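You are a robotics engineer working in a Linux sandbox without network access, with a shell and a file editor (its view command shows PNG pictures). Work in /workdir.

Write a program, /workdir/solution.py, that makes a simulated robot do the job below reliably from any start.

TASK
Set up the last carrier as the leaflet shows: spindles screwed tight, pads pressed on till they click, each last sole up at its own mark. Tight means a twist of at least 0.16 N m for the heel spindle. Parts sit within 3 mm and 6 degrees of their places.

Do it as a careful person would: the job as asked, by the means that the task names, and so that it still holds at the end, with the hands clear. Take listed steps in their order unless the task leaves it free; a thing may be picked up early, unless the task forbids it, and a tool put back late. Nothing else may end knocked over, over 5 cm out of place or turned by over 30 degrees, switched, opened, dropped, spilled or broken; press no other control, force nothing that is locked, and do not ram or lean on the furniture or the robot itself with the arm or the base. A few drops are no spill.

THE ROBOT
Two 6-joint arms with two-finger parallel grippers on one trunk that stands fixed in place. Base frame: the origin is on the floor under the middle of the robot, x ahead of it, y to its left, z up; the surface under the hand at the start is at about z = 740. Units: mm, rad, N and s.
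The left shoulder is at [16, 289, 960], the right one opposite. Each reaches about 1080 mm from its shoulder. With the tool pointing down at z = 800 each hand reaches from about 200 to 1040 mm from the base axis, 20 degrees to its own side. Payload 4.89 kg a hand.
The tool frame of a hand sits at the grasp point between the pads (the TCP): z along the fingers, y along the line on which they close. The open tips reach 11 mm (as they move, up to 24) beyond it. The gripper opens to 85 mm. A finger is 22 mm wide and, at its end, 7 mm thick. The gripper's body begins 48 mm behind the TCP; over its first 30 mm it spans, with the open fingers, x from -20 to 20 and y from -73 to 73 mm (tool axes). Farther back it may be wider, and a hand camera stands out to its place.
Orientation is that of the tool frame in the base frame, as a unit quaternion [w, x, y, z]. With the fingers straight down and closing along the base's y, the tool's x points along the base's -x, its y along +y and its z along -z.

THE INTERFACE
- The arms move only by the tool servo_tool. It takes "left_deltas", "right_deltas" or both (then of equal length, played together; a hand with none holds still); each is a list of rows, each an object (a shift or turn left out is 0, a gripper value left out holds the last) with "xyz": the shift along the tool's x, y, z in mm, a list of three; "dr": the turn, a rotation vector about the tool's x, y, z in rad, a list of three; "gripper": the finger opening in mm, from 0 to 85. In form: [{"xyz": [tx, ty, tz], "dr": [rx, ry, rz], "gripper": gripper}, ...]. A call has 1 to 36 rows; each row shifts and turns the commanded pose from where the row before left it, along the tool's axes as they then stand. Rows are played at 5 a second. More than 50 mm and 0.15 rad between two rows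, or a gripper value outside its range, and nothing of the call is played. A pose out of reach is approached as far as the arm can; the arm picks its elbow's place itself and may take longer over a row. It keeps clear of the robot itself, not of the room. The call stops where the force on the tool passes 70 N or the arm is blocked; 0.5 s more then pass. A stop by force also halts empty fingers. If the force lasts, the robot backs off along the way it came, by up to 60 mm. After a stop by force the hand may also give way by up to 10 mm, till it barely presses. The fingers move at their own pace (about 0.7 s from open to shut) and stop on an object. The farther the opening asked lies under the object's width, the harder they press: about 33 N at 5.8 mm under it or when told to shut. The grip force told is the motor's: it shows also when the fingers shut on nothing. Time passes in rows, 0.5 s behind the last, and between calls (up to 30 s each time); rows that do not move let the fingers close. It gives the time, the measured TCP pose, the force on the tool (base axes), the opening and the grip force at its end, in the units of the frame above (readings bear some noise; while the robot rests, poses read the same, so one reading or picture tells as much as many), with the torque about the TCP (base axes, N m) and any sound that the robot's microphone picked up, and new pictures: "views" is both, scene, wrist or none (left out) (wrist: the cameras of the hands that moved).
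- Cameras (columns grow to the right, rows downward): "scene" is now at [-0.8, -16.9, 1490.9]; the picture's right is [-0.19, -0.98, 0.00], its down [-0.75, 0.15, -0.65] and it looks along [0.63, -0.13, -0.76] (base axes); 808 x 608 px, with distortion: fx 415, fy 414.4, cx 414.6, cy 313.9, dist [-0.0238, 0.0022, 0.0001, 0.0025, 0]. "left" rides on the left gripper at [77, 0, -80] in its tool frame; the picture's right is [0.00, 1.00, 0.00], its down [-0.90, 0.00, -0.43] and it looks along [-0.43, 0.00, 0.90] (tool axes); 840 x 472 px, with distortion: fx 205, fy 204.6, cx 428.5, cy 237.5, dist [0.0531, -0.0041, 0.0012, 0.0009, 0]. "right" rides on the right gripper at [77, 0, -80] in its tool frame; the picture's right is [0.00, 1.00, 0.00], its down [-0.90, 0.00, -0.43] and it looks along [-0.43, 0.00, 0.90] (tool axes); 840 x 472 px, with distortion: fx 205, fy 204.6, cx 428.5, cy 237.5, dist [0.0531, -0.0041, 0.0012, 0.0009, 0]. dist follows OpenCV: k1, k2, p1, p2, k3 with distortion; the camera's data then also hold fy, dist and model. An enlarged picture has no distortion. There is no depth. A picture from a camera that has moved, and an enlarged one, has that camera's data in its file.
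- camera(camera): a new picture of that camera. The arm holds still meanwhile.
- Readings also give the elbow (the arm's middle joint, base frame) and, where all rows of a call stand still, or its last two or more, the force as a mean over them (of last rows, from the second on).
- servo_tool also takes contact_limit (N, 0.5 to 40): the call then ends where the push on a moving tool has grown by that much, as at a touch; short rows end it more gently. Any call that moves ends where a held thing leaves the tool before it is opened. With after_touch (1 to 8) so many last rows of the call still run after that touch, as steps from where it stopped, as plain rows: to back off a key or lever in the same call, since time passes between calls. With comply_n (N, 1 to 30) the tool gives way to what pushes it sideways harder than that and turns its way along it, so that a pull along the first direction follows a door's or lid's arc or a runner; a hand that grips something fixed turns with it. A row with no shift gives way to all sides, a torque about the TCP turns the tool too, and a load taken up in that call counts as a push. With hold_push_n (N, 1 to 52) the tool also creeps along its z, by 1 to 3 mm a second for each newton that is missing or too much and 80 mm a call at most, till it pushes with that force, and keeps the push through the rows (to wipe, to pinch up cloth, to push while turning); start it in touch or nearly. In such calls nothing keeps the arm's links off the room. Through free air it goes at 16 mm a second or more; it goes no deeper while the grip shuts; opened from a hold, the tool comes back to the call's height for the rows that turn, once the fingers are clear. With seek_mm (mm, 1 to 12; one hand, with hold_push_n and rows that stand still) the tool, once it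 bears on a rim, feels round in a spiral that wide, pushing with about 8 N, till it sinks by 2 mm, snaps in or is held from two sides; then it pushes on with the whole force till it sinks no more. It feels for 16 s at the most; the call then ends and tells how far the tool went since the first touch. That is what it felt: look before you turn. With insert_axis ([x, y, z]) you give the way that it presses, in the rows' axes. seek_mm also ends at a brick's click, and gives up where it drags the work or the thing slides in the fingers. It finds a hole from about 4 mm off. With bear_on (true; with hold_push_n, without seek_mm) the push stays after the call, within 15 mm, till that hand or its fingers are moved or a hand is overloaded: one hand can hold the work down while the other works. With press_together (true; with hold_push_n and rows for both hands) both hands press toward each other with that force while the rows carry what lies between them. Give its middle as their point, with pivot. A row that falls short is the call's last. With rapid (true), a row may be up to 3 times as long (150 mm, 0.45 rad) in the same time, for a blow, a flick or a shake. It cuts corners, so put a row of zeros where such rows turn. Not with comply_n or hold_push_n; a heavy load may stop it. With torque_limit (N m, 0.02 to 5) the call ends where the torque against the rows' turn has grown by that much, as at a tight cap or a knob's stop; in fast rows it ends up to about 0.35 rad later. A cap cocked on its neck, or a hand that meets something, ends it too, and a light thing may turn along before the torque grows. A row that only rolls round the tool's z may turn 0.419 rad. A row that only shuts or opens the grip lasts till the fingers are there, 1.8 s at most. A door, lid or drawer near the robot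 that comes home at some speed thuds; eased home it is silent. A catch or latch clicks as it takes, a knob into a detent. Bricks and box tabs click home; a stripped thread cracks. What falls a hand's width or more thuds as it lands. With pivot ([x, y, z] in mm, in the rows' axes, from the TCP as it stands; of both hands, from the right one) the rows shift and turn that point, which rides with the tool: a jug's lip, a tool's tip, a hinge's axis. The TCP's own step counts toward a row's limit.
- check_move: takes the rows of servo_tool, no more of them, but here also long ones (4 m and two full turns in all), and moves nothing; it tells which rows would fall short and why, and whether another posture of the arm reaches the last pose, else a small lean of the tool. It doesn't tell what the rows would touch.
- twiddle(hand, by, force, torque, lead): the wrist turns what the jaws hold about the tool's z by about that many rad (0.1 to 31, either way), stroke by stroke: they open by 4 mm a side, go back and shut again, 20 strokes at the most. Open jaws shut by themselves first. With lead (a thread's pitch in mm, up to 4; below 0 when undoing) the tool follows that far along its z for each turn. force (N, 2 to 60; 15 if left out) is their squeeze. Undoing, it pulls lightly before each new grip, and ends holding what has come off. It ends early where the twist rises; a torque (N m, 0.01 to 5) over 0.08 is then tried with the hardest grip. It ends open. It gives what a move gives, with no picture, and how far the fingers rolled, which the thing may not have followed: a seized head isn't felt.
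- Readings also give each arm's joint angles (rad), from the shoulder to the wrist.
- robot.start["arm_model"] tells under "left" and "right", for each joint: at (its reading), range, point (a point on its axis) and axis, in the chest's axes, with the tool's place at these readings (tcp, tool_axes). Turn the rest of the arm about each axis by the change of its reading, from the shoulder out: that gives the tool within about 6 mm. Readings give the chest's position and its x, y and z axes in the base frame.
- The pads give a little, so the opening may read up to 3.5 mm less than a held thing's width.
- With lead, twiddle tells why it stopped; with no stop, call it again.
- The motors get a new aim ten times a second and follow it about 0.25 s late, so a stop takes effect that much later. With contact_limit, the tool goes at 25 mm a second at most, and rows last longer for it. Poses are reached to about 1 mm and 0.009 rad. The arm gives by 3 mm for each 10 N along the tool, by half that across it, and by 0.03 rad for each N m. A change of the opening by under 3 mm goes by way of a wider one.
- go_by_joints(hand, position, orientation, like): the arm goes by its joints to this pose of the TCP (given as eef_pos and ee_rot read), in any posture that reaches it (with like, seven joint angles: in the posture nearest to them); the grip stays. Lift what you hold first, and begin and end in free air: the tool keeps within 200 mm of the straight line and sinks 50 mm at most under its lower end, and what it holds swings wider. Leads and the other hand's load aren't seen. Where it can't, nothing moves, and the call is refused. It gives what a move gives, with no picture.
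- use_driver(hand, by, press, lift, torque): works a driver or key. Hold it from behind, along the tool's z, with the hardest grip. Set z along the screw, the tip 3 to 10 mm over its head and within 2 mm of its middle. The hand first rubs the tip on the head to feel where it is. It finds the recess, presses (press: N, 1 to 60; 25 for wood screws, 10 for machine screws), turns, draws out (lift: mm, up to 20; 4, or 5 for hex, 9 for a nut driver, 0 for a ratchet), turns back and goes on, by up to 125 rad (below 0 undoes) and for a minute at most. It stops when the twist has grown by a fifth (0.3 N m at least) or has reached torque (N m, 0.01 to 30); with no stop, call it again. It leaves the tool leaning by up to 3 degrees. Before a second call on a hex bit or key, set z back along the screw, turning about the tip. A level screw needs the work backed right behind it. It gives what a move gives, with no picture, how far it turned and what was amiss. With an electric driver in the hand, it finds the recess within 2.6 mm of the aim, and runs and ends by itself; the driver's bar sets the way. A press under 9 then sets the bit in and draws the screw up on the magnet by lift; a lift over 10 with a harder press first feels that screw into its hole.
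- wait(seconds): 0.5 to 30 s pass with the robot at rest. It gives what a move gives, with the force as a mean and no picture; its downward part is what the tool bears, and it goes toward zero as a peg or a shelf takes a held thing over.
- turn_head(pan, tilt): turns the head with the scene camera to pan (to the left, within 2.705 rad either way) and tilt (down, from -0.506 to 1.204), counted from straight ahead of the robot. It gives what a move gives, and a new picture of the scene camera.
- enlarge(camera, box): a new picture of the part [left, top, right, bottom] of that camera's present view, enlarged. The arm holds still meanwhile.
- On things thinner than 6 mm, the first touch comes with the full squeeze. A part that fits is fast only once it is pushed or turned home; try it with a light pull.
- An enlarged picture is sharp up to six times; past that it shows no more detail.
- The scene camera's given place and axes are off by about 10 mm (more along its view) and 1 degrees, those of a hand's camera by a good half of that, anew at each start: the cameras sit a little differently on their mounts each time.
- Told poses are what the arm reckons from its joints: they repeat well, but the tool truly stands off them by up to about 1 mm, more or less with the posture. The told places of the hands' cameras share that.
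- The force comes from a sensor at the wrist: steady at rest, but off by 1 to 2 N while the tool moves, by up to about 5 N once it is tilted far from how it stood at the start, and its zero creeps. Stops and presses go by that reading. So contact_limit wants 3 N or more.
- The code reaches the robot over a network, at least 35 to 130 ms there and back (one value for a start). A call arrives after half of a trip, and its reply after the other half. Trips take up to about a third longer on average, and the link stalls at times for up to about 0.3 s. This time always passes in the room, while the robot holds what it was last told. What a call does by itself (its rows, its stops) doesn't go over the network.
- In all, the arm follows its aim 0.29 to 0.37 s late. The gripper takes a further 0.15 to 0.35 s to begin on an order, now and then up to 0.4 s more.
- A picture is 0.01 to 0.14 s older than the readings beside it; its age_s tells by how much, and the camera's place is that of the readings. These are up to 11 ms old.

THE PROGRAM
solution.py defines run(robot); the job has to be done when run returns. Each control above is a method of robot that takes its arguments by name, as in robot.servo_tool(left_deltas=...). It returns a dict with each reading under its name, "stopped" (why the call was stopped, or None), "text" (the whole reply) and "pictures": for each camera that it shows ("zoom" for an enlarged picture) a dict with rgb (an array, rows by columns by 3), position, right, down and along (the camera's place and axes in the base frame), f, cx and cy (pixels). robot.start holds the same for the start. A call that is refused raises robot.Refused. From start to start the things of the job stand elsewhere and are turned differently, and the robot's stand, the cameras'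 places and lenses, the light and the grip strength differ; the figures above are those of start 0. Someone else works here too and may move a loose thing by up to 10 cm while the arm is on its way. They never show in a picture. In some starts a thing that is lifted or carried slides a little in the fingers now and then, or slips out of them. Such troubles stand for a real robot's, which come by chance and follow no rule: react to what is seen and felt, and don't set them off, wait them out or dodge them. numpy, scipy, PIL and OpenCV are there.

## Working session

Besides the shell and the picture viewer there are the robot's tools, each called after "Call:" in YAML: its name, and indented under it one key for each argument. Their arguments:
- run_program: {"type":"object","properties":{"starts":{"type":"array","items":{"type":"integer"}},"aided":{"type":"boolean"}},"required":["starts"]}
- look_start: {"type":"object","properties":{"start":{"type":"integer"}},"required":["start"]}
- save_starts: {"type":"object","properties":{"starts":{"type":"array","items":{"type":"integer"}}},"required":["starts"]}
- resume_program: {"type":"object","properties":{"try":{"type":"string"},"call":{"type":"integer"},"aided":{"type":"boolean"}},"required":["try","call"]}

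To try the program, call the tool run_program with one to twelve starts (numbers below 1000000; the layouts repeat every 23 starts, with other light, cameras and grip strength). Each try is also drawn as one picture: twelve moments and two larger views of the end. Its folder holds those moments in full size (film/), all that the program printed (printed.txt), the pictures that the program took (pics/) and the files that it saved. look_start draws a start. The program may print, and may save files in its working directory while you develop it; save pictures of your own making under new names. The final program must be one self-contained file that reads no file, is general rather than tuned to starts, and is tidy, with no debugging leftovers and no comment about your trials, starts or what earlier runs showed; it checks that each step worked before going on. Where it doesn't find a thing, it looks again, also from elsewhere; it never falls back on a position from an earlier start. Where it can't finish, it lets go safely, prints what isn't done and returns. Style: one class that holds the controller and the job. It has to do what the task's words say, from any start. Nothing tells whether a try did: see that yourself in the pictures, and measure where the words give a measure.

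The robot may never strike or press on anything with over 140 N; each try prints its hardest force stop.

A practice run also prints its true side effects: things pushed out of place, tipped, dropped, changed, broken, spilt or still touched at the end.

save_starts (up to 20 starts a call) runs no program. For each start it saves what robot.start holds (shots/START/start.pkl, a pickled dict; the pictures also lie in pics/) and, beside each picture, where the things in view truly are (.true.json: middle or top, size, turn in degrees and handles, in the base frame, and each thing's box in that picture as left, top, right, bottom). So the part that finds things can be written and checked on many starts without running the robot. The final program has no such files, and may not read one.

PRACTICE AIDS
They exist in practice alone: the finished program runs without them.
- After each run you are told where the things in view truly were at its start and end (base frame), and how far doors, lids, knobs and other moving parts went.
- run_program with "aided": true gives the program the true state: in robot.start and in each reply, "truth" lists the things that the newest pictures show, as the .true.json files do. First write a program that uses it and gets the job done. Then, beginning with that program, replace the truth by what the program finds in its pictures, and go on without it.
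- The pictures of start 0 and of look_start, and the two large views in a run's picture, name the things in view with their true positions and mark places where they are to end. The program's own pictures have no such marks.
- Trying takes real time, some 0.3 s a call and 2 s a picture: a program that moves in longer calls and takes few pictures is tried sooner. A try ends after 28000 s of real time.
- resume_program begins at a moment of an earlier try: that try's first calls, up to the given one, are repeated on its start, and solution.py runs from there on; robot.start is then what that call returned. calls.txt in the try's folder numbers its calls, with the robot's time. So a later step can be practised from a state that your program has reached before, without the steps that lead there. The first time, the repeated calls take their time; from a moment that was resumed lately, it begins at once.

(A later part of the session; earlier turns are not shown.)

```bash
cd /workdir; ls; cat build.sh; wc -l src/*.py dev/*.py; cat src/p0_head.py
```

```text
__pycache__
build.sh
dev
job.py
k0.py
layout.py
mont.py
pics
runs
shots
solution.py
src
start0
#!/bin/bash
cd /workdir; cat src/p*.py > job.py
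if [ -n "$1" ]; then cat job.py dev/wrap.py "$@" > solution.py; else cp job.py solution.py; fi
python3 -m py_compile solution.py && wc -l solution.py
   267 src/p0_head.py
   228 src/p1_motion.py
   158 src/p2_vision.py
   119 src/p3_fit.py
   144 src/p4_survey.py
   352 src/p5_parts.py
     3 src/p9_end.py
    10 dev/a1.py
    19 dev/a10.py
    36 dev/a11.py
    27 dev/a2.py
    32 dev/a3.py
    25 dev/a4.py
    25 dev/a5.py
     9 dev/a6.py
    22 dev/a7.py
    16 dev/a8.py
     8 dev/a9.py
    28 dev/an.py
    32 dev/cal.py
    25 dev/d1.py
    14 dev/d2.py
    21 dev/e1.py
    23 dev/e2.py
    22 dev/e3.py
    17 dev/e4.py
    72 dev/e5.py
    28 dev/e6.py
    67 dev/fitlast.py
   114 dev/lib.py
     3 dev/s2.py
     7 dev/t0.py
     9 dev/t1.py
    11 dev/t2.py
    11 dev/t3.py
    49 dev/u.py
    10 dev/v1.py
     9 dev/v2.py
    39 dev/v3.py
     8 dev/v4.py
    33 dev/v5.py
    34 dev/wrap.py
  2186 total
"""Sets up the last carrier: spindles, posts, pads, lot tag and lasts, in the leaflet's order.

Lengths are in mm, angles in rad, poses are 4 x 4 matrices. The work frame is the plate as it
was first found: x along the row of marks, y from the spindles to the posts, z up from its top.
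"""
import itertools
from types import SimpleNamespace as Record

import cv2
import numpy as np
from scipy.interpolate import CubicSpline, PchipInterpolator
from scipy.optimize import least_squares
from scipy.spatial.transform import Rotation

EX, EY, UP = np.eye(3)
HANDS = ('left', 'right')
OTHER = {'left': 'right', 'right': 'left'}
SIDE = {'left': 1, 'right': -1}
STILL = {'xyz': [0, 0, 0]}

# The right arm; the left one is its mirror image.
ARM_ROOT = np.array([60., -420., 960.])
UPPER_ARM, FOREARM, ARM_OFFSET, WRIST, HAND = 425., 392., 134., 100., 242.
TOOL_AT_ZERO = np.array([[-1., 0, 0], [0, 0, 1], [0, 1, 0]])
JOINT_LOW = np.array([-2.8, -1.5, 0.2, -1.05, 0.3, -3.0])
JOINT_HIGH = np.array([2.8, 1.8, 2.68, 4.6, 2.85, 3.0])

# The carrier.
PLATE_LEVEL = 761.
PLATE_HALF = np.array([205., 107.5])
MAT = -12.
BENCH = np.array([[-520., -270.], [520., 170.]])
COLUMNS = (-156., -52., 52., 156.)
SPINDLE_ROW, POST_ROW, MARK_ROW = -52.5, 78.5, -90.
HOLES = np.array([[x, y, 0.] for y in (SPINDLE_ROW, POST_ROW) for x in COLUMNS])
SLOT, SLOT_TOP = np.array([0., -100., 0.]), 16.
RACK_TOP, HOLDER_TOP = 8., 2.

# Colours as hue, its range and the least saturation.
TINTS = {'red': (3, 10, 0.42), 'orange': (19, 5, 0.55), 'yellow': (51, 11.5, 0.3), 'blue': (213, 16, 0.23)}

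# The small parts. profile: (radius, height) over the seat; share: the least part of its picture that
# has its colour; stub: how far it reaches under the seat; depth: how far it goes in; stored: the
# seat's height at the start; pinch: the height at which it is gripped, and how far beyond the TCP.
KINDS = {
    'spindle': Record(profile=[(12.3, 0), (14, 2), (14, 26), (12.3, 28), (5.4, 28), (5.4, 69), (3.7, 72)],
                      colour='yellow', share=0.12, stub=10., depth=10., stored=RACK_TOP,
                      pinch=(16., 14.), width=28., opening=42.),
    'post': Record(profile=[(10, 0), (10, 63), (4, 63), (4, 69.5), (2.7, 71)],
                   colour=None, stub=11., depth=11., stored=RACK_TOP, pinch=(43., 6.), width=20., opening=36.),
    'pad': Record(profile=[(15, 3.5), (15, 16)],
                  colour='red', share=0.7, stub=0., depth=8., stored=MAT, pinch=(10., 16.), width=30., opening=44.),
    'tag': Record(profile=[(1, 0), (1, 34)], section=(20, 2), colour='orange', share=0.35,
                  stub=12., depth=12., stored=HOLDER_TOP, pinch=(22., 12.), width=4., opening=22.),
    'hole': Record(profile=[(5.4, -0.1), (5.4, 0)], colour=None),
    'slot': Record(profile=[(1, 0), (1, SLOT_TOP)], section=(25, 7), colour=None)}
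LEANS = (0, 0.12, -0.12, 0.25, -0.25, 0.4, -0.4, 0.55, -0.55, 0.7, -0.7, 0.85, -0.85)
AROUND = np.arange(24) * np.pi / 12
PITCH = 1.5

# Sections of the larger right last, x from heel to toe and z from sole to thimble: x, z of sole
# and crest, y of sole and crest, and the half widths at the shares of the height in LAST_LEVELS.
LAST_LEVELS = np.array([0, .1, .28, .5, .72, .9, 1])
LAST_SECTIONS = np.array([
    [-114.5, -26.5, -14.4, -1.4, -1.8, 3.8, 5.2, 7.4, 6.3, 2.4, 1.0, 0.3],
    [-112.5, -35.9, -2.8, -1.7, -1.9, 7.5, 9.1, 11.5, 11.1, 8.0, 4.3, 0.3],
    [-107.5, -46.1, 15.4, -1.4, -1.9, 14.1, 17.0, 19.2, 17.8, 12.9, 7.0, 0.3],
    [-98.5, -48.1, 36.5, -0.5, -1.6, 21.7, 24.1, 23.0, 19.0, 14.0, 8.7, 4.7],
    [-84.5, -48.7, 44.9, -0.3, -1.7, 24.7, 27.4, 26.9, 20.7, 14.9, 11.4, 8.5],
    [-66.5, -46.9, 48.6, -0.1, -0.9, 25.8, 28.4, 28.4, 23.2, 16.7, 12.0, 9.6],
    [-48.5, -43.7, 50.2, 0.0, 0.6, 25.8, 28.4, 28.8, 24.2, 18.0, 13.2, 10.0],
    [-30.5, -41.3, 48.9, 0.1, 2.3, 26.3, 29.4, 29.5, 25.0, 18.5, 13.9, 9.8],
    [-12.5, -42.2, 35.8, 0.1, 3.6, 28.1, 31.6, 31.4, 27.6, 19.4, 13.1, 9.5],
    [5.5, -45.1, 16.1, 0.0, 4.3, 32.8, 35.7, 35.9, 31.4, 22.2, 15.2, 9.5],
    [23.5, -48.1, 1.9, -0.1, 4.1, 37.3, 39.5, 40.2, 36.1, 27.2, 18.8, 12.1],
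    [41.5, -46.1, -3.2, 0.4, 4.8, 38.6, 41.8, 41.3, 39.0, 32.1, 24.2, 15.8],
    [61.5, -37.1, -3.5, 2.3, 6.4, 37.0, 39.1, 39.0, 37.1, 33.1, 27.4, 20.6],
    [81.5, -24.7, -0.1, 4.5, 8.0, 33.3, 34.7, 34.8, 33.4, 31.2, 28.4, 23.5],
    [99.5, -13.5, 5.1, 6.5, 9.0, 29.4, 30.7, 30.5, 29.5, 27.9, 26.5, 23.7],
    [110.5, -4.3, 6.9, 7.9, 9.5, 27.2, 27.2, 26.7, 25.9, 24.8, 22.9, 20.8],
    [114.5, 0.2, 3.1, 8.5, 9.7, 19.9, 19.9, 19.9, 19.5, 18.8, 18.0, 17.4]])
LAST_SCALE = {'blue': np.ones(3), 'yellow': np.array([223 / 229, 84 / 85, 1])}
THIMBLE = np.array([-71., 0.6, 49.])
LYING_HEIGHT, LYING_PITCH, LYING_ROLL = 30.4, 0.112, 0.21


def unit(v):
    return np.asarray(v, float) / np.linalg.norm(v)


def rot(v):
    return cv2.Rodrigues(np.array(v, float))[0]


def rotvec(R):
    return Rotation.from_matrix(R[:3, :3]).as_rotvec()


def pose(R=None, p=(0, 0, 0)):
    T = np.eye(4)
    T[:3, :3] = np.eye(3) if R is None else R
    T[:3, 3] = p
    return T


def twist(x):
    """The pose that shifts by x[:3] and turns by the rotation vector x[3:]."""
    return pose(rot(x[3:6]), x[:3])


def inv(T):
    return pose(T[:3, :3].T, -T[:3, :3].T @ T[:3, 3])


def apply(T, points):
    return np.asarray(points, float) @ T[:3, :3].T + T[:3, 3]


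def shifted(T, by):
    return pose(T[:3, :3], T[:3, 3] + by)


def heading(v):
    return np.arctan2(v[1], v[0])


def level(angle):
    return np.array([np.cos(angle), np.sin(angle), 0.])


def downward(p, yaw, lean=0.):
    """A tool pointing down whose camera looks toward yaw; lean tips the fingers that way."""
    return pose(rot(yaw * UP) @ rot((np.pi - lean) * EY), p)


def finger_reach(opening):
    """How far the finger tips stand beyond the TCP."""
    return min(24., np.sqrt(57 ** 2 - max(0, opening / 2 - 5) ** 2) - 32)


def hand_boxes(opening):
    """The hand as boxes (low corner, high corner) in the tool frame."""
    g, e = opening / 2, finger_reach(opening)
    finger = np.array([[[-11, g, e - 8], [11, g + 8, e]], [[-12, g, e - 38], [12, g + 15, e - 8]],
                       [[-20, g + 4, -48], [20, g + 36, e - 38]],
                       [[-20, g / 2 + 6, -48], [20, g + 6, e / 2 - 46]]])
    body = [[[-20, -73, -78], [20, 73, -48]], [[-58, -45, -120], [40, 45, -74]],
            [[-50, -50, -300], [50, 50, -120]], [[38, -18, -112], [97, 18, -62]]]
    return np.concatenate([finger, np.sort(finger * [1, -1, 1], axis=1), body])


def corners(boxes):
    picks = np.array(list(itertools.product((0, 1), repeat=3)))
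    return np.asarray(boxes, float)[:, picks, [0, 1, 2]].reshape(-1, 3)


def block(half_x, half_y, low, high, step=6.):
    """Points that fill an upright block."""
    spans = ((-half_x, half_x), (-half_y, half_y), (low, high))
    axes = [np.linspace(a, b, int((b - a) / step) + 2) for a, b in spans]
    return np.stack(np.meshgrid(*axes), -1).reshape(-1, 3)


def lathe(profile, section=None):
    """Rings of points on a turned part, or on a block with these half sizes."""
    if section is None:
        loop = np.array([level(angle)[:2] for angle in np.arange(48) * np.pi / 24])
    else:
        turns = np.array([[1, -1], [1, 1], [-1, 1], [-1, -1], [1, -1]]) * section
        loop = np.concatenate([np.linspace(a, b, int(np.abs(b - a).max() / 3) + 1, endpoint=False)
                               for a, b in zip(turns, turns[1:])])
    steps = [np.linspace(a, b, int(np.abs(np.subtract(b, a)).max() / 4) + 1, endpoint=False)
             for a, b in zip(profile, profile[1:])]
    return np.array([np.c_[r * loop, np.full(len(loop), z)] for r, z in np.vstack(steps + [profile[-1]])])


def last_rings(scale):
    """Rings of points on a last, from heel to toe."""
    count, levels = len(LAST_SECTIONS), len(LAST_LEVELS)
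    along = np.linspace(0, count - 1, 4 * count - 3)
    x = PchipInterpolator(np.arange(count), LAST_SECTIONS[:, 0])(along)[:, None]
    table = CubicSpline(np.arange(count), LAST_SECTIONS[:, 1:], bc_type='natural')(along)
    spread = CubicSpline(np.arange(levels), np.eye(levels), bc_type='natural')(np.arange(2 * levels - 1) / 2)
    share = spread @ LAST_LEVELS
    z = table[:, :1] + (table[:, 1:2] - table[:, :1]) * share
    y = table[:, 2:3] + (table[:, 3:4] - table[:, 2:3]) * share
    one, two = (np.stack([x + 0 * z, y + s * table[:, 4:] @ spread.T, z], -1) for s in (1, -1))
    crest = np.linspace(one[:, -1], two[:, -1], 5, axis=1)[:, 1:-1]
    sole = np.linspace(two[:, 0], one[:, 0], 10, axis=1)[:, 1:-1]
    return np.concatenate([one, crest, two[:, ::-1], sole], 1) * scale


def edges_of(rings):
    """The edges of the surface through the rings, each with the normals of its two faces."""
    caps = [np.broadcast_to(ring.mean(0), (1,) + ring.shape) for ring in (rings[0], rings[-1])]
    here = np.concatenate([caps[0], rings, caps[1]])
    ahead = np.roll(here, -1, 1)
    normals = np.cross(ahead[:-1] - here[1:], ahead[1:] - here[:-1])
    normals *= np.sign((normals * (here[1:] - rings.mean((0, 1)))).sum())
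    normals /= np.linalg.norm(normals, axis=2, keepdims=True)
    around = here[1:-1], ahead[1:-1], normals[:-1], normals[1:], here[2:]
    along = here[:-1], here[1:], np.roll(normals, 1, 1), normals, ahead[1:]
    a, b, one, two, beyond = (np.concatenate([x, y]).reshape(-1, 3) for x, y in zip(around, along))
    sharp = (one * two).sum(1) < np.where(np.maximum(one[:, 2], two[:, 2]) > 0.999, 0.9, 0.5)
    keep = ~sharp | ((one * (beyond - a)).sum(1) < 0)
    return Record(at=(a + b)[keep] / 2, run=(b - a)[keep], one=one[keep], two=two[keep], sharp=sharp[keep])


def new_part(kind, T, colour=None, foot=None):
    if kind == 'last':
        size = LAST_SCALE[colour] * [1, 1 if foot == 'R' else -1, 1]
        rings = last_rings(size)
        part = Record(colour=colour, share=0.45, foot=foot, thimble=THIMBLE * size, stub=0.)
    else:
        part = Record(**vars(KINDS[kind]))
        rings = lathe(part.profile, getattr(part, 'section', None))
    vars(part).update(kind=kind, pose=T, rings=rings, edges=edges_of(rings), placed=False,
                      middle=(rings.min((0, 1)) + rings.max((0, 1))) / 2)
    return part


def lying(p, yaw, side):
    """A last on the mat with its toe toward yaw and its thimble to the left (1) or right (-1)."""
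    R = rot(yaw * UP) @ rot(-LYING_PITCH * EY) @ rot(-side * (np.pi / 2 + LYING_ROLL) * EX)
    return pose(R, [p[0], p[1], MAT + LYING_HEIGHT])


def project(view, points):
    local = apply(inv(view.pose), points)
    return view.centre + view.f * local[..., :2] / np.maximum(local[..., 2:], 1.)


def on_plane(view, pixels, z):
    """Where the rays through these pixels meet the height z."""
    flat = (np.asarray(pixels, float) - view.centre) / view.f
    rays = np.concatenate([flat, np.ones_like(flat[..., :1])], -1) @ view.pose[:3, :3].T
    return view.pose[:3, 3] + rays * (z - view.pose[2, 3]) / np.minimum(rays[..., 2:], -1e-3)


def sample(image, pixels):
    """The image at a grid of pixels; NaN outside it."""
    pixels = np.clip(pixels, -10, 9999).astype(np.float32)
    return cv2.remap(image, pixels[..., 0], pixels[..., 1], cv2.INTER_LINEAR, borderValue=(np.nan,) * 3)


def tint(rgb, colour):
    """How surely each pixel has that colour, from 0 to 1."""
    hue, spread, least = TINTS[colour]
    hsv = cv2.cvtColor(np.nan_to_num(rgb).astype(np.float32).reshape(-1, 1, 3), cv2.COLOR_RGB2HSV)
    h, s, v = np.moveaxis(hsv.reshape(rgb.shape), -1, 0)
    fits = np.minimum((spread - np.abs((h - hue + 180) % 360 - 180)) / 4, (s - least) / 0.12)
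    return np.clip(np.minimum(fits, (v - 25) / 15) + 0.5, 0, 1)


def grid(low, high, step, z=0.):
    x, y = np.meshgrid(np.arange(low[0], high[0] + 1e-6, step), np.arange(low[1], high[1] + 1e-6, step))
    return np.stack([x, y, np.full_like(x, z, float)], -1)


def blobs(mask, least=1):
    """The connected parts of a mask, the largest first."""
    count, labels, stats, centres = cv2.connectedComponentsWithStats(mask.astype(np.uint8))
    found = [Record(index=i, labels=labels, area=stats[i, 4], box=stats[i, :4], centre=centres[i])
             for i in range(1, count) if stats[i, 4] >= least]
    return sorted(found, key=lambda blob: -blob.area)
```

```bash
cd /workdir; cat src/p1_motion.py
```

```text
class LastCarrierJob:
    """The controller of both arms and the job."""

    def __init__(self, robot):
        self.robot = robot
        self.state = dict(robot.start)
        self.lenses = dict(robot.start['pictures'])
        self.frame = {name: pose(p=PLATE_LEVEL * UP) for name in self.lenses}
        self.mount = {hand: inv(self.frame[hand] @ self.tcp(hand)) @ self.told_pose(self.lenses[hand])
                      for hand in HANDS}
        self.mount_error = {name: np.eye(4) for name in self.lenses}
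        self.gains = {name: np.ones(3, np.float32) for name in self.lenses}
        self.load = {hand: None for hand in HANDS}
        self.plate = None
        self.parts = []
        self.fixtures = []
        self.marks = []
        self.sounds = ''

    # ---------------------------------------------------------------- readings and kinematics

    def call(self, control, **arguments):
        reply = getattr(self.robot, control)(**arguments)
        self.state.update(reply)
        self.sounds += reply['text']
        return reply

    def tcp(self, hand):
        w, x, y, z = self.state[hand + '_ee_rot']
        told = pose(Rotation.from_quat([x, y, z, w]).as_matrix(), self.state[hand + '_eef_pos'])
        return inv(self.frame[hand]) @ told

    def opening(self, hand):
        return self.state[hand + '_opening']

    def root(self, hand):
        return apply(inv(self.frame[hand]), ARM_ROOT * [1, -SIDE[hand], 1])

    def joints(self, hand, T, margin=0.):
        """The joint angles of a tool pose, or None unless they are within range by the margin."""
        mirror = np.diag([1., -SIDE[hand], 1, 1])
        T = mirror @ self.frame[hand] @ T @ mirror
        x, y, z = T[:3, 3] - HAND * T[:3, 2] - ARM_ROOT
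        radius = np.hypot(x, y)
        if radius < ARM_OFFSET + 10:
            return None
        swing = np.arctan2(y, x) - np.arcsin(ARM_OFFSET / radius)
        R = rot(-swing * UP) @ T[:3, :3] @ TOOL_AT_ZERO.T
        pitch = np.arctan2(-R[0, 1], -R[2, 1])
        out, rise = np.sqrt(radius ** 2 - ARM_OFFSET ** 2) - WRIST * np.cos(pitch), z + WRIST * np.sin(pitch)
        bend = (out ** 2 + rise ** 2 - UPPER_ARM ** 2 - FOREARM ** 2) / (2 * UPPER_ARM * FOREARM)
        if abs(bend) > 1:
            return None
        elbow = np.arccos(bend)
        shoulder = np.arctan2(out, rise) - np.arctan2(FOREARM * np.sin(elbow), UPPER_ARM + FOREARM * bend)
        q = np.array([swing, shoulder, elbow, (shoulder + elbow - pitch + 1.3) % (2 * np.pi) - 1.3,
                      np.arccos(np.clip(R[1, 1], -1, 1)), np.arctan2(-R[1, 0], R[1, 2])])
        return q if (q > JOINT_LOW + margin).all() and (q < JOINT_HIGH - margin).all() else None

    def arm(self, hand, q):
        """The tool pose at these joint angles, and the arm as a chain of points."""
        pitch, swing = q[1] + q[2] - q[3], rot(q[0] * UP)
        R = swing @ rot(pitch * EY) @ rot(-q[4] * EX) @ rot(q[5] * EY) @ TOOL_AT_ZERO
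        elbow = UPPER_ARM * rot(q[1] * EY)[:, 2]
        wrist = elbow + FOREARM * rot((q[1] + q[2]) * EY)[:, 2]
        aside = ARM_OFFSET * EY
        chain = np.array([aside, elbow + aside, elbow, wrist, wrist + aside,
                          wrist + aside + WRIST * rot(pitch * EY)[:, 0]]) @ swing.T + ARM_ROOT
        mirror = np.diag([1., -SIDE[hand], 1, 1])
        into = inv(self.frame[hand]) @ mirror
        tool = into @ pose(R, chain[-1] + HAND * R[:, 2]) @ mirror
        chain = np.vstack([apply(into, chain), apply(tool, -110 * UP)])
        return tool, np.linspace(chain[:-1], chain[1:], 8).reshape(-1, 3)

    def reachable(self, hand, *poses, margin=0.02):
        return all(self.joints(hand, T, margin) is not None for T in poses)

    # ---------------------------------------------------------------- clearance

    def obstacles(self, *without):
        """Points on everything known to stand on the bench."""
        if self.plate is None:
            return np.zeros((0, 3))
        loose = [apply(part.pose, part.rings.reshape(-1, 3)[::3]) for part in self.parts
                 if not any(part is other for other in without + tuple(self.load.values()))]
        rim = block(*PLATE_HALF, 0, 0, 10)
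        rim = rim[(np.abs(rim[:, :2]) > PLATE_HALF - 1).any(1)]
        slot = block(25, 7, 0, SLOT_TOP) + SLOT
        leaflet = block(220, 0, 0, 260, 18)
        leaflet[:, 1] = 180 + 0.3 * leaflet[:, 2]
        return np.concatenate(loose + self.fixtures + [apply(self.plate, rim), apply(self.plate, slot), leaflet])

    def clearance(self, poses, boxes, points):
        """The least distance between boxes that ride with the tool and the points; 30 at the most."""
        least, tips = 30., corners(boxes)
        for T in poses:
            hull = apply(T, tips)
            near = points[((points > hull.min(0) - least) & (points < hull.max(0) + least)).all(1)]
            if len(near):
                local = apply(inv(T), near)[:, None]
                outside = np.maximum(boxes[:, 0] - local, local - boxes[:, 1])
                gaps = np.linalg.norm(outside.clip(0), axis=2) + outside.max(2).clip(None, 0)
                least = min(least, gaps.min())
        return least

    def headroom(self, T, boxes):
        """How far the boxes' lowest corner is above the mat or the plate."""
        hull = apply(T, corners(boxes))
        over_plate = (np.abs(apply(inv(self.plate), hull)[:, :2]) < PLATE_HALF + 2).all(1)
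        return (hull[:, 2] - np.where(over_plate, 0, MAT)).min()

    def swept_boxes(self, hand, opening):
        boxes = hand_boxes(opening)
        if self.load[hand] is None:
            return boxes
        pieces = np.array_split(apply(self.load[hand].in_hand, self.load[hand].rings), 4)
        return np.concatenate([boxes, [[piece.min((0, 1)), piece.max((0, 1))] for piece in pieces]])

    # ---------------------------------------------------------------- motion

    def servo(self, hand, rows, **limits):
        """Plays rows, as many calls as it takes, up to the first stop."""
        for first in range(0, len(rows), 36):
            reply = self.call('servo_tool', **{hand + '_deltas': rows[first:first + 36]}, **limits)
            if reply['stopped']:
                break
        return reply

    @staticmethod
    def rows(poses, step, turn):
        """Rows along straight lines through the poses."""
        rows = []
        for A, B in zip(poses, poses[1:]):
            shift, spin = B[:3, 3] - A[:3, 3], rotvec(inv(A) @ B)
            count = max(1, int(np.ceil(max(np.linalg.norm(shift) / step, np.linalg.norm(spin) / turn))))
            for i in range(count):
                axes = A[:3, :3] @ rot(spin * i / count)
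                rows.append({'xyz': (shift @ axes / count).tolist(), 'dr': (spin / count).tolist()})
        return rows

    def move(self, hand, *poses, step=45., turn=0.14, grip=None):
        """Goes through free air along straight lines, and comes to rest."""
        rows = self.rows((self.tcp(hand),) + poses, step, turn) + [STILL, STILL]
        if grip is not None:
            rows[0]['gripper'] = grip
        reply = self.servo(hand, rows)
        if reply['stopped']:
            raise RuntimeError(f'the {hand} arm was stopped: {reply["stopped"]}')
        if np.linalg.norm(self.tcp(hand)[:3, 3] - poses[-1][:3, 3]) > 12:
            raise RuntimeError(f'the {hand} arm did not get to its goal')

    def feel(self, hand, goal, force, step=5.):
        """Goes straight toward the goal and tells whether a touch ended the way."""
        reply = self.servo(hand, self.rows((self.tcp(hand), goal), step, 0.05), contact_limit=force)
        if reply['stopped'] and 'as much as was asked' not in reply['stopped']:
            raise RuntimeError(f'the {hand} arm was stopped: {reply["stopped"]}')
        return bool(reply['stopped'])

    def fingers(self, hand, opening):
        self.servo(hand, [{'gripper': float(np.clip(opening, 0, 85))}, STILL])
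        return self.opening(hand)

    def raised(self, hand, T, height):
        """The pose lifted to that height, drawn toward the shoulder as far as the reach needs."""
        T = shifted(T, max(0, height - T[2, 3]) * UP)
        inward = unit((self.root(hand) - T[:3, 3]) * [1, 1, 0])
        for pull in range(0, 200, 10):
            if self.reachable(hand, shifted(T, pull * inward), margin=0):
                return shifted(T, pull * inward)
        return None

    def swing(self, hand, A, B, step, turn):
        """Poses on the way from A to B along which every joint turns evenly."""
        start, end = self.joints(hand, A, -0.05), self.joints(hand, B, -0.05)
        dense = [self.arm(hand, q)[0] for q in np.linspace(start, end, 81)]
        cost = np.cumsum([0] + [max(np.linalg.norm(b[:3, 3] - a[:3, 3]) / step,
                                    np.linalg.norm(rotvec(inv(a) @ b)) / turn) + 1e-6
                                for a, b in zip(dense, dense[1:])])
        shares = np.interp(np.linspace(0, cost[-1], int(cost[-1] * 1.05) + 2), cost, np.linspace(0, 1, 81))
        return dense, [self.arm(hand, start + (end - start) * share)[0] for share in shares[1:]]

    def travel(self, hand, goal, grip=None, step=45., turn=0.14):
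        """Takes the hand to a pose in free air, as low as the things on the bench allow."""
        start, points = self.tcp(hand), self.obstacles()
        boxes = self.swept_boxes(hand, max(self.opening(hand), grip or 0))
        ends = [shifted(T, rise * UP) for T in (start, goal) for rise in range(0, 100, 10)]
        wanted = min(15, self.clearance(ends, boxes, points) - 1.5)
        if self.plate is not None:
            wanted = min(wanted, *(self.headroom(T, boxes) - 1 for T in (start, goal)))
        if not self.reachable(hand, goal, margin=-0.05):
            raise RuntimeError(f'the {hand} arm cannot reach its goal')
        for height in min(start[2, 3], goal[2, 3]) + np.arange(0, 400, 25):
            A, B = self.raised(hand, start, height), self.raised(hand, goal, height)
            if A is None or B is None:
                continue
            dense, way = self.swing(hand, A, B, step, turn)
            for T, end in ((A, start), (B, goal)):
                dense += [shifted(end, share * (T - end)[:3, 3]) for share in np.linspace(0, 1, 12)]
            if self.plate is None or (min(self.headroom(T, boxes) for T in dense) >= wanted
                                      and self.clearance(dense, boxes, points) >= wanted):
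                up, down = ([] if np.allclose(T, end, atol=0.5) else [T] for T, end in ((A, start), (goal, B)))
                return self.move(hand, *up, *way, *down, step=step, turn=turn, grip=grip)
        raise RuntimeError(f'no free way for the {hand} arm')

    def rise(self, hand, by, step=30.):
        """Lifts the hand straight up, as far as that or its reach."""
        T = self.tcp(hand)
        heights = [height for height in np.linspace(0, by, 9) if self.reachable(hand, shifted(T, height * UP), margin=-0.05)]
        self.move(hand, shifted(T, max(heights, default=0) * UP), step=step)

    def strain(self, hand, *poses):
        """How awkward these poses are for the arm; infinite where one is out of reach."""
        joints = [self.joints(hand, T, 0.04) for T in poses]
        if any(q is None for q in joints):
            return np.inf
        margin = np.minimum(joints - JOINT_LOW, JOINT_HIGH - joints).min()
        return max(0, 0.35 - margin) + 0.01 * np.abs(joints[0] - self.joints(hand, self.tcp(hand), -9)).sum()

    def parking_pose(self, hand):
        return inv(self.frame[hand]) @ downward([380, 600 * SIDE[hand], 1120], 0.4 * SIDE[hand])

    def parked(self, hand):
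        return np.linalg.norm((self.tcp(hand) - self.parking_pose(hand))[:3, 3]) < 10

    def park(self, hand):
        if not self.parked(hand):
            self.travel(hand, self.parking_pose(hand))
```

```bash
cd /workdir; cat src/p2_vision.py src/p3_fit.py
```

```text
    # ---------------------------------------------------------------- pictures

    @staticmethod
    def told_pose(picture):
        u, _, v = np.linalg.svd(np.array([picture['right'], picture['down'], picture['along']]).T)
        return pose(u @ v, picture['position'])

    def camera_pose(self, camera):
        if camera == 'scene':
            return inv(self.frame[camera]) @ self.told_pose(self.lenses[camera]) @ self.mount_error[camera]
        return self.tcp(camera) @ self.mount[camera] @ self.mount_error[camera]

    def look(self, camera, point=None, span=None):
        """An enlarged picture that spans so many mm around the point, or the whole view."""
        lens = self.lenses[camera]
        size = np.array(lens['rgb'].shape[1::-1], float)
        middle, half = size / 2, size / 2 - 1
        if point is not None:
            local = apply(inv(self.camera_pose(camera)), point)
            local[2] = max(local[2], 0.4 * np.linalg.norm(local))
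            flat = local[:2] / local[2]
            bulge = 1 + lens['dist'][0] * (flat @ flat) + lens['dist'][1] * (flat @ flat) ** 2
            half = half * np.clip(lens['f'] * span / local[2] / size[0], 1 / 6, 1)
            middle = np.clip(lens['f'] * flat * bulge + [lens['cx'], lens['cy']], half, size - half)
        box = [int(round(edge)) for edge in np.r_[middle - half, middle + half]]
        picture = self.call('enlarge', camera=camera, box=box)['pictures']['zoom']
        view = Record(camera=camera, told=self.told_pose(picture), f=picture['f'], raw=picture['rgb'],
                      centre=np.array([picture['cx'], picture['cy']]),
                      hands={hand: (self.frame[hand] @ self.tcp(hand), self.opening(hand)) for hand in HANDS})
        return self.develop(view)

    def develop(self, view):
        """Gives a view its pose and its colours by the camera's present calibration."""
        view.pose = inv(self.frame[view.camera]) @ view.told @ self.mount_error[view.camera]
        view.screens = [(inv(view.pose) @ inv(self.frame[view.camera]) @ T, hand_boxes(opening))
                        for T, opening in view.hands.values()]
        view.rgb = cv2.GaussianBlur(view.raw.astype(np.float32), (0, 0), 0.7) * self.gains[view.camera]
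        return view

    # ---------------------------------------------------------------- the plate

    @staticmethod
    def dark_spots(view, low, high, step):
        """Round dark spots of about a hole's size on the plate's level."""
        ground = grid(low, high, step)
        grey = sample(view.rgb.max(2), project(view, ground))
        unseen = cv2.dilate(np.isnan(grey).astype(np.uint8), np.ones((5, 5))) > 0
        grey = np.nan_to_num(grey)
        around = cv2.morphologyEx(grey, cv2.MORPH_CLOSE, np.ones((int(20 / step) | 1,) * 2, np.uint8))
        spots = []
        for blob in blobs(grey < 0.72 * around, 35 / step ** 2):
            x, y, w, h = blob.box
            if max(w, h) * step < 19 and blob.area > 0.6 * w * h and not unseen[y:y + h, x:x + w].any():
                spots.append([*(low[:2] + blob.centre * step), 0])
        return np.array(spots).reshape(-1, 3)

    def find_holes(self, view):
        """Matches the plate's pattern of holes; gives the plate's pose and (hole, pixel) pairs."""
        height, width = view.rgb.shape[:2]
        seen = on_plane(view, grid((0, 0), (width, height), 20)[..., :2].reshape(-1, 2), 0)
        low, high = (np.clip(end, view.pose[:3, 3] - 1200, view.pose[:3, 3] + 1200)
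                     for end in (seen.min(0), seen.max(0)))
        spots = self.dark_spots(view, low, high, 1.)
        found, pattern = spots @ [1, 1j, 0], HOLES @ [1, 1j, 0]
        marks = (np.array(COLUMNS)[:, None] + [-21, 0, 21] + 1j * (MARK_ROW + np.array([0, 11.5, 0]))).ravel()
        best = None
        for (a, b), first in itertools.product(itertools.permutations(found, 2), (0, 1, 2, 4, 5, 6)):
            factor = (b - a) / (pattern[first + 1] - pattern[first])
            if not 0.85 < abs(factor) < 1.15:
                continue
            gaps = np.abs((a + factor * (pattern - pattern[first]))[:, None] - found)
            hits = np.flatnonzero(gaps.min(1) < 7)
            if len(hits) < 5:
                continue
            nearest = gaps.argmin(1)[hits]
            factor, origin = np.polyfit(pattern[hits], found[nearest], 1)
            at = origin + factor * np.r_[marks, SLOT @ [1, 1j, 0] + np.array([-8, 0, 8])]
            colour = sample(view.rgb, project(view, np.c_[at.real, at.imag, 0 * at.real])[None])[0]
            bright = colour.max(1) + 1
            vivid = np.ptp(colour[:-3], axis=1) > 0.35 * bright[:-3]
            if vivid.sum() < 4 or np.median(bright[-3:]) > 0.55 * np.median(bright[:-3][vivid]):
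                continue
            score = len(hits) + vivid.sum() / 2 - np.abs(origin + factor * pattern[hits] - found[nearest]).mean()
            if best is None or score > best.score:
                eye = view.pose[:3, 3]
                centre = eye + ([origin.real, origin.imag, 0] - eye) / abs(factor)
                best = Record(score=score, plate=pose(rot(np.angle(factor) * UP), centre),
                              pairs=list(zip(HOLES[hits], project(view, spots[nearest]))))
        return best

    def plate_views(self):
        """Views in which to look for the plate, the cheapest first."""
        pan, tilt = self.state['head pan, tilt']
        for hand in HANDS:
            self.move(hand, shifted(self.tcp(hand), max(10, 360 - self.tcp(hand)[2, 3]) * UP))
            self.park(hand)
        for turn in (0, 0.5, -0.5, 1.1, -1.1):
            if turn:
                self.lenses['scene'] = self.call('turn_head', pan=pan + turn, tilt=tilt)['pictures']['scene']
            eye = self.camera_pose('scene')
            yield self.look('scene', apply(eye, 1000 * UP), 1300)
            if not turn:
                yield from (self.look(hand) for hand in HANDS)

    def find_plate(self):
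        match = next(filter(None, map(self.find_holes, self.plate_views())), None)
        if match is None:
            raise RuntimeError('the carrier plate was not found')
        self.frame = {name: frame @ match.plate for name, frame in self.frame.items()}
        self.plate = np.eye(4)

    def calibrate(self, hand):
        """Fits this hand's camera mount and its arm's reckoning of the plate to views of the holes."""
        toward = -self.root(hand) * [1, 1, 0]
        distance, ahead = np.linalg.norm(toward), heading(toward)
        spot = -unit(toward) * max(40, distance - 780)
        sights, views = [], []
        for height, yaw, lean in ((230, 1.3, 0), (230, 0, 0.4), (230, -1.3, 0), (230, -2.6, -0.3),
                                  (300, -0.7, 0), (300, 0, 0), (300, 0.7, -0.2), (280, 2.4, 0.2)):
            T = downward(spot + height * UP, ahead + yaw, lean)
            if len(views) == 4 or not self.reachable(hand, T):
                continue
            self.travel(hand, T)
            view = self.look(hand, 10 * EY, 800)
            match = self.find_holes(view)
            if match and np.linalg.norm(match.plate[:2, 3]) < 50:
                views.append(view)
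                sights += [(view, hole, pixel) for hole, pixel in match.pairs]
        if len(views) < 3:
            raise RuntimeError(f'the {hand} camera does not see the plate')

        def plate_of(x):
            return pose(rot(x[9] * UP), x[6:9])

        def misfit(x):
            errors = [project(Record(pose=view.pose @ twist(x), f=view.f, centre=view.centre),
                              apply(plate_of(x), hole)) - pixel for view, hole, pixel in sights]
            height = self.frame[hand][2, 3] + x[8] - PLATE_LEVEL
            return np.r_[np.ravel(errors), x[:3] / 30, x[3:6] * 15, height / 3]

        x = least_squares(misfit, np.zeros(10), loss='soft_l1', f_scale=0.5).x
        if np.percentile(np.abs(misfit(x)), 85) > 1:
            raise RuntimeError(f'the {hand} views of the plate do not agree')
        self.frame[hand] = self.frame[hand] @ plate_of(x)
        self.mount_error[hand] = twist(x)
        self.balance(hand, views)
        self.park(hand)
        return [self.develop(view) for view in views]

    def balance(self, camera, views):
        """Takes the camera's colour cast from the bare metal of the plate."""
        metal = grid((-190, -35), (190, 60), 10)
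        colours = np.concatenate([sample(view.raw.astype(np.float32), project(self.develop(view), metal))
                                  for view in views]).reshape(-1, 3)
        colours = colours[(colours.max(1) < 245) & (colours.min(1) > 50)]
        if len(colours) > 50:
            self.gains[camera] = np.median(colours.mean(1, keepdims=True) / colours, 0).astype(np.float32)


    # ---------------------------------------------------------------- matching parts to pictures

    @staticmethod
    def in_sight(view, points):
        """Which points lie within the view and behind neither hand."""
        pixels, local = project(view, points), apply(inv(view.pose), points)
        free = (local[:, 2] > 20) & (pixels > 3).all(1) & (pixels < np.array(view.rgb.shape[1::-1]) - 4).all(1)
        for tool, boxes in view.screens:
            start, eye = apply(inv(tool), local)[:, None, None], inv(tool)[:3, 3]
            shares = (boxes[:8] + [[-0.5], [0.5]] - start) / (eye - start + 1e-9)
            free &= ~(shares.min(2).max(2).clip(0) < shares.max(2).min(2).clip(None, 1)).any(1)
        return free

    @staticmethod
    def contour(part, T, view):
        """The part's edges as the view shows them: points, directions across them and lengths."""
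        edges = part.edges
        ray = apply(inv(T), view.pose[:3, 3]) - edges.at
        one, two = ((ray * normal).sum(1) > 0 for normal in (edges.one, edges.two))
        keep = (one != two) | (one & edges.sharp & (part.kind != 'last'))
        ray = ray[keep] / np.linalg.norm(ray[keep], axis=1, keepdims=True)
        outward, run = (edges.one + edges.two)[keep], edges.run[keep]
        across = np.where(edges.sharp[keep, None], np.cross(run, ray), np.cross(np.cross(ray, outward), ray))
        across *= np.sign((across * outward).sum(1, keepdims=True))
        across /= np.linalg.norm(across, axis=1, keepdims=True) + 1e-9
        return Record(at=apply(T, edges.at[keep]), across=across @ T[:3, :3].T, outer=(one != two)[keep],
                      length=np.abs((run * np.cross(across, ray)).sum(1)))

    @staticmethod
    def contrast(part, edge, inner, outer):
        """How much the colours on the two sides of each edge point look like the part's edge."""
        step = np.linalg.norm(inner - outer, axis=-1) / (np.linalg.norm(inner + outer, axis=-1) / 2 + 30)
        if part.kind in ('pad', 'last'):
            inside, outside = tint(inner, part.colour), tint(outer, part.colour)
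            step *= np.where(edge.outer[:, None], (inside - outside).clip(0), inside * outside)
        return np.nan_to_num(step)

    def fit(self, part, views, slack, reach=6., axes=None):
        """Draws the part onto its edges in the views and gives the share of them that is seen.

        slack tells how far it may shift along and turn about the axes, reach how far to search.
        """
        pivot = pose(p=apply(part.pose, part.middle)) if axes is None else axes
        start, x, stiffness = inv(pivot) @ part.pose, np.zeros(6), np.diag(1 / np.square(slack))
        for span in np.geomspace(reach, 1.2, 9):
            normal, pull, seen, total = stiffness.copy(), -stiffness @ x, 0., 1e-6
            for view in views:
                edge = self.contour(part, part.pose, view)
                length = edge.length * self.in_sight(view, edge.at)
                pixel = np.linalg.norm(pivot[:3, 3] - view.pose[:3, 3]) / view.f
                offsets, gap = np.linspace(-1, 1, 25) * (span + pixel), max(0.6, 1.3 * pixel, span / 6)
                sides = [sample(view.rgb, project(view, edge.at[:, None] + (offsets + side)[:, None]
                                                  * edge.across[:, None])) for side in (-gap, gap)]
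                strength = self.contrast(part, edge, *sides)
                peak = (strength * np.exp(-0.5 * (offsets / offsets[-1]) ** 2)).argmax(1)
                top = strength[np.arange(len(peak)), peak]
                ridge = (strength - 0.7 * top[:, None]).clip(1e-9) * (np.abs(offsets - offsets[peak, None]) <= gap)
                miss = (ridge * offsets).sum(1) / ridge.sum(1)
                found = length * np.minimum(top / 0.1, 1) ** 2 * (peak % 24 > 0)
                weight = found / (1 + (2.5 * miss / offsets[-1]) ** 2) ** 2 / (0.3 + pixel) ** 2 / 5
                across = edge.across @ pivot[:3, :3]
                slopes = np.c_[across, np.cross(apply(inv(pivot), edge.at) - x[:3], across)]
                normal += slopes.T @ (slopes * weight[:, None])
                pull += slopes.T @ (weight * miss)
                seen += found[np.abs(miss) < 0.5 + pixel].sum()
                total += max(length.sum(), 0.4 * edge.length.sum())
            x += np.linalg.solve(normal, pull)
            part.pose = pivot @ twist(x) @ start
        return seen / total

    def has_colour(self, part, view):
        if not part.colour:
            return True
        hull = cv2.convexHull(project(view, apply(part.pose, part.rings.reshape(-1, 3))).astype(np.int32))
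        inside = cv2.fillConvexPoly(np.zeros(view.rgb.shape[:2], np.uint8), hull, 1) > 0
        return inside.any() and tint(view.rgb[inside], part.colour).mean() > part.share

    def scan(self, part, view, rests, step):
        """Poses, the likeliest first, at which the view may show the part in one of its ways of resting."""
        hits, tile = [], 20 * step
        shifts = grid((-tile / 2,) * 2, (tile / 2 - step,) * 2, step).reshape(-1, 3)
        near = cv2.blur(tint(view.rgb, part.colour), (25, 25)) if part.colour else None
        for spot in grid(BENCH[0] + tile / 2, BENCH[1] + tile / 2, tile).reshape(-1, 3):
            around = spot + shifts + apply(rests[0], part.middle)[2] * UP
            visible = self.in_sight(view, around)
            if part.colour:
                visible &= sample(near, project(view, around)[None])[0] > part.share / 3
            for rest in rests if visible.any() else ():
                T = shifted(rest, spot - apply(rest, part.middle) * [1, 1, 0])
                edge = self.contour(part, T, view)
                points = edge.at[:, None] + shifts[visible]
                length = edge.length * self.in_sight(view, edge.at + shifts[visible].mean(0))

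                def score(direction):
                    sides = (sample(view.rgb, project(view, points + side * direction[:, None]))
                             for side in (-0.8 * step, 0.8 * step))
                    return length @ np.minimum(self.contrast(part, edge, *sides) / 0.2, 1) / edge.length.sum()

                scores = score(edge.across) - score(np.cross(edge.across, unit(view.pose[:3, 3] - T[:3, 3])))
                hits += [(scores[i], shifted(T, shifts[visible][i])) for i in np.flatnonzero(scores > 0.2)]
        return [T for _, T in sorted(hits, key=lambda hit: -hit[0])]

    @staticmethod
    def ink(views, points):
        """How much of its outline's rectangle the letter in a patch of points fills; an R beats an L."""
        shares = []
        for view in views:
            grey = sample(view.rgb.max(2), project(view, points))
            if np.isnan(grey).any():
                continue
            for blob in blobs(grey < np.percentile(grey, (2, 70)).mean(), 60):
                x, y, w, h = blob.box
                sides = cv2.minAreaRect(np.argwhere(blob.labels == blob.index).astype(np.float32))[1]
                if (min(x, y) > 0 and x + w < grey.shape[1] and y + h < grey.shape[0]
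                        and 21 < max(sides) < 55 and min(sides) > 0.42 * max(sides)):
                    shares.append(blob.area / (sides[0] + 1) / (sides[1] + 1))
                    break
        return np.median(shares) if shares else None
```

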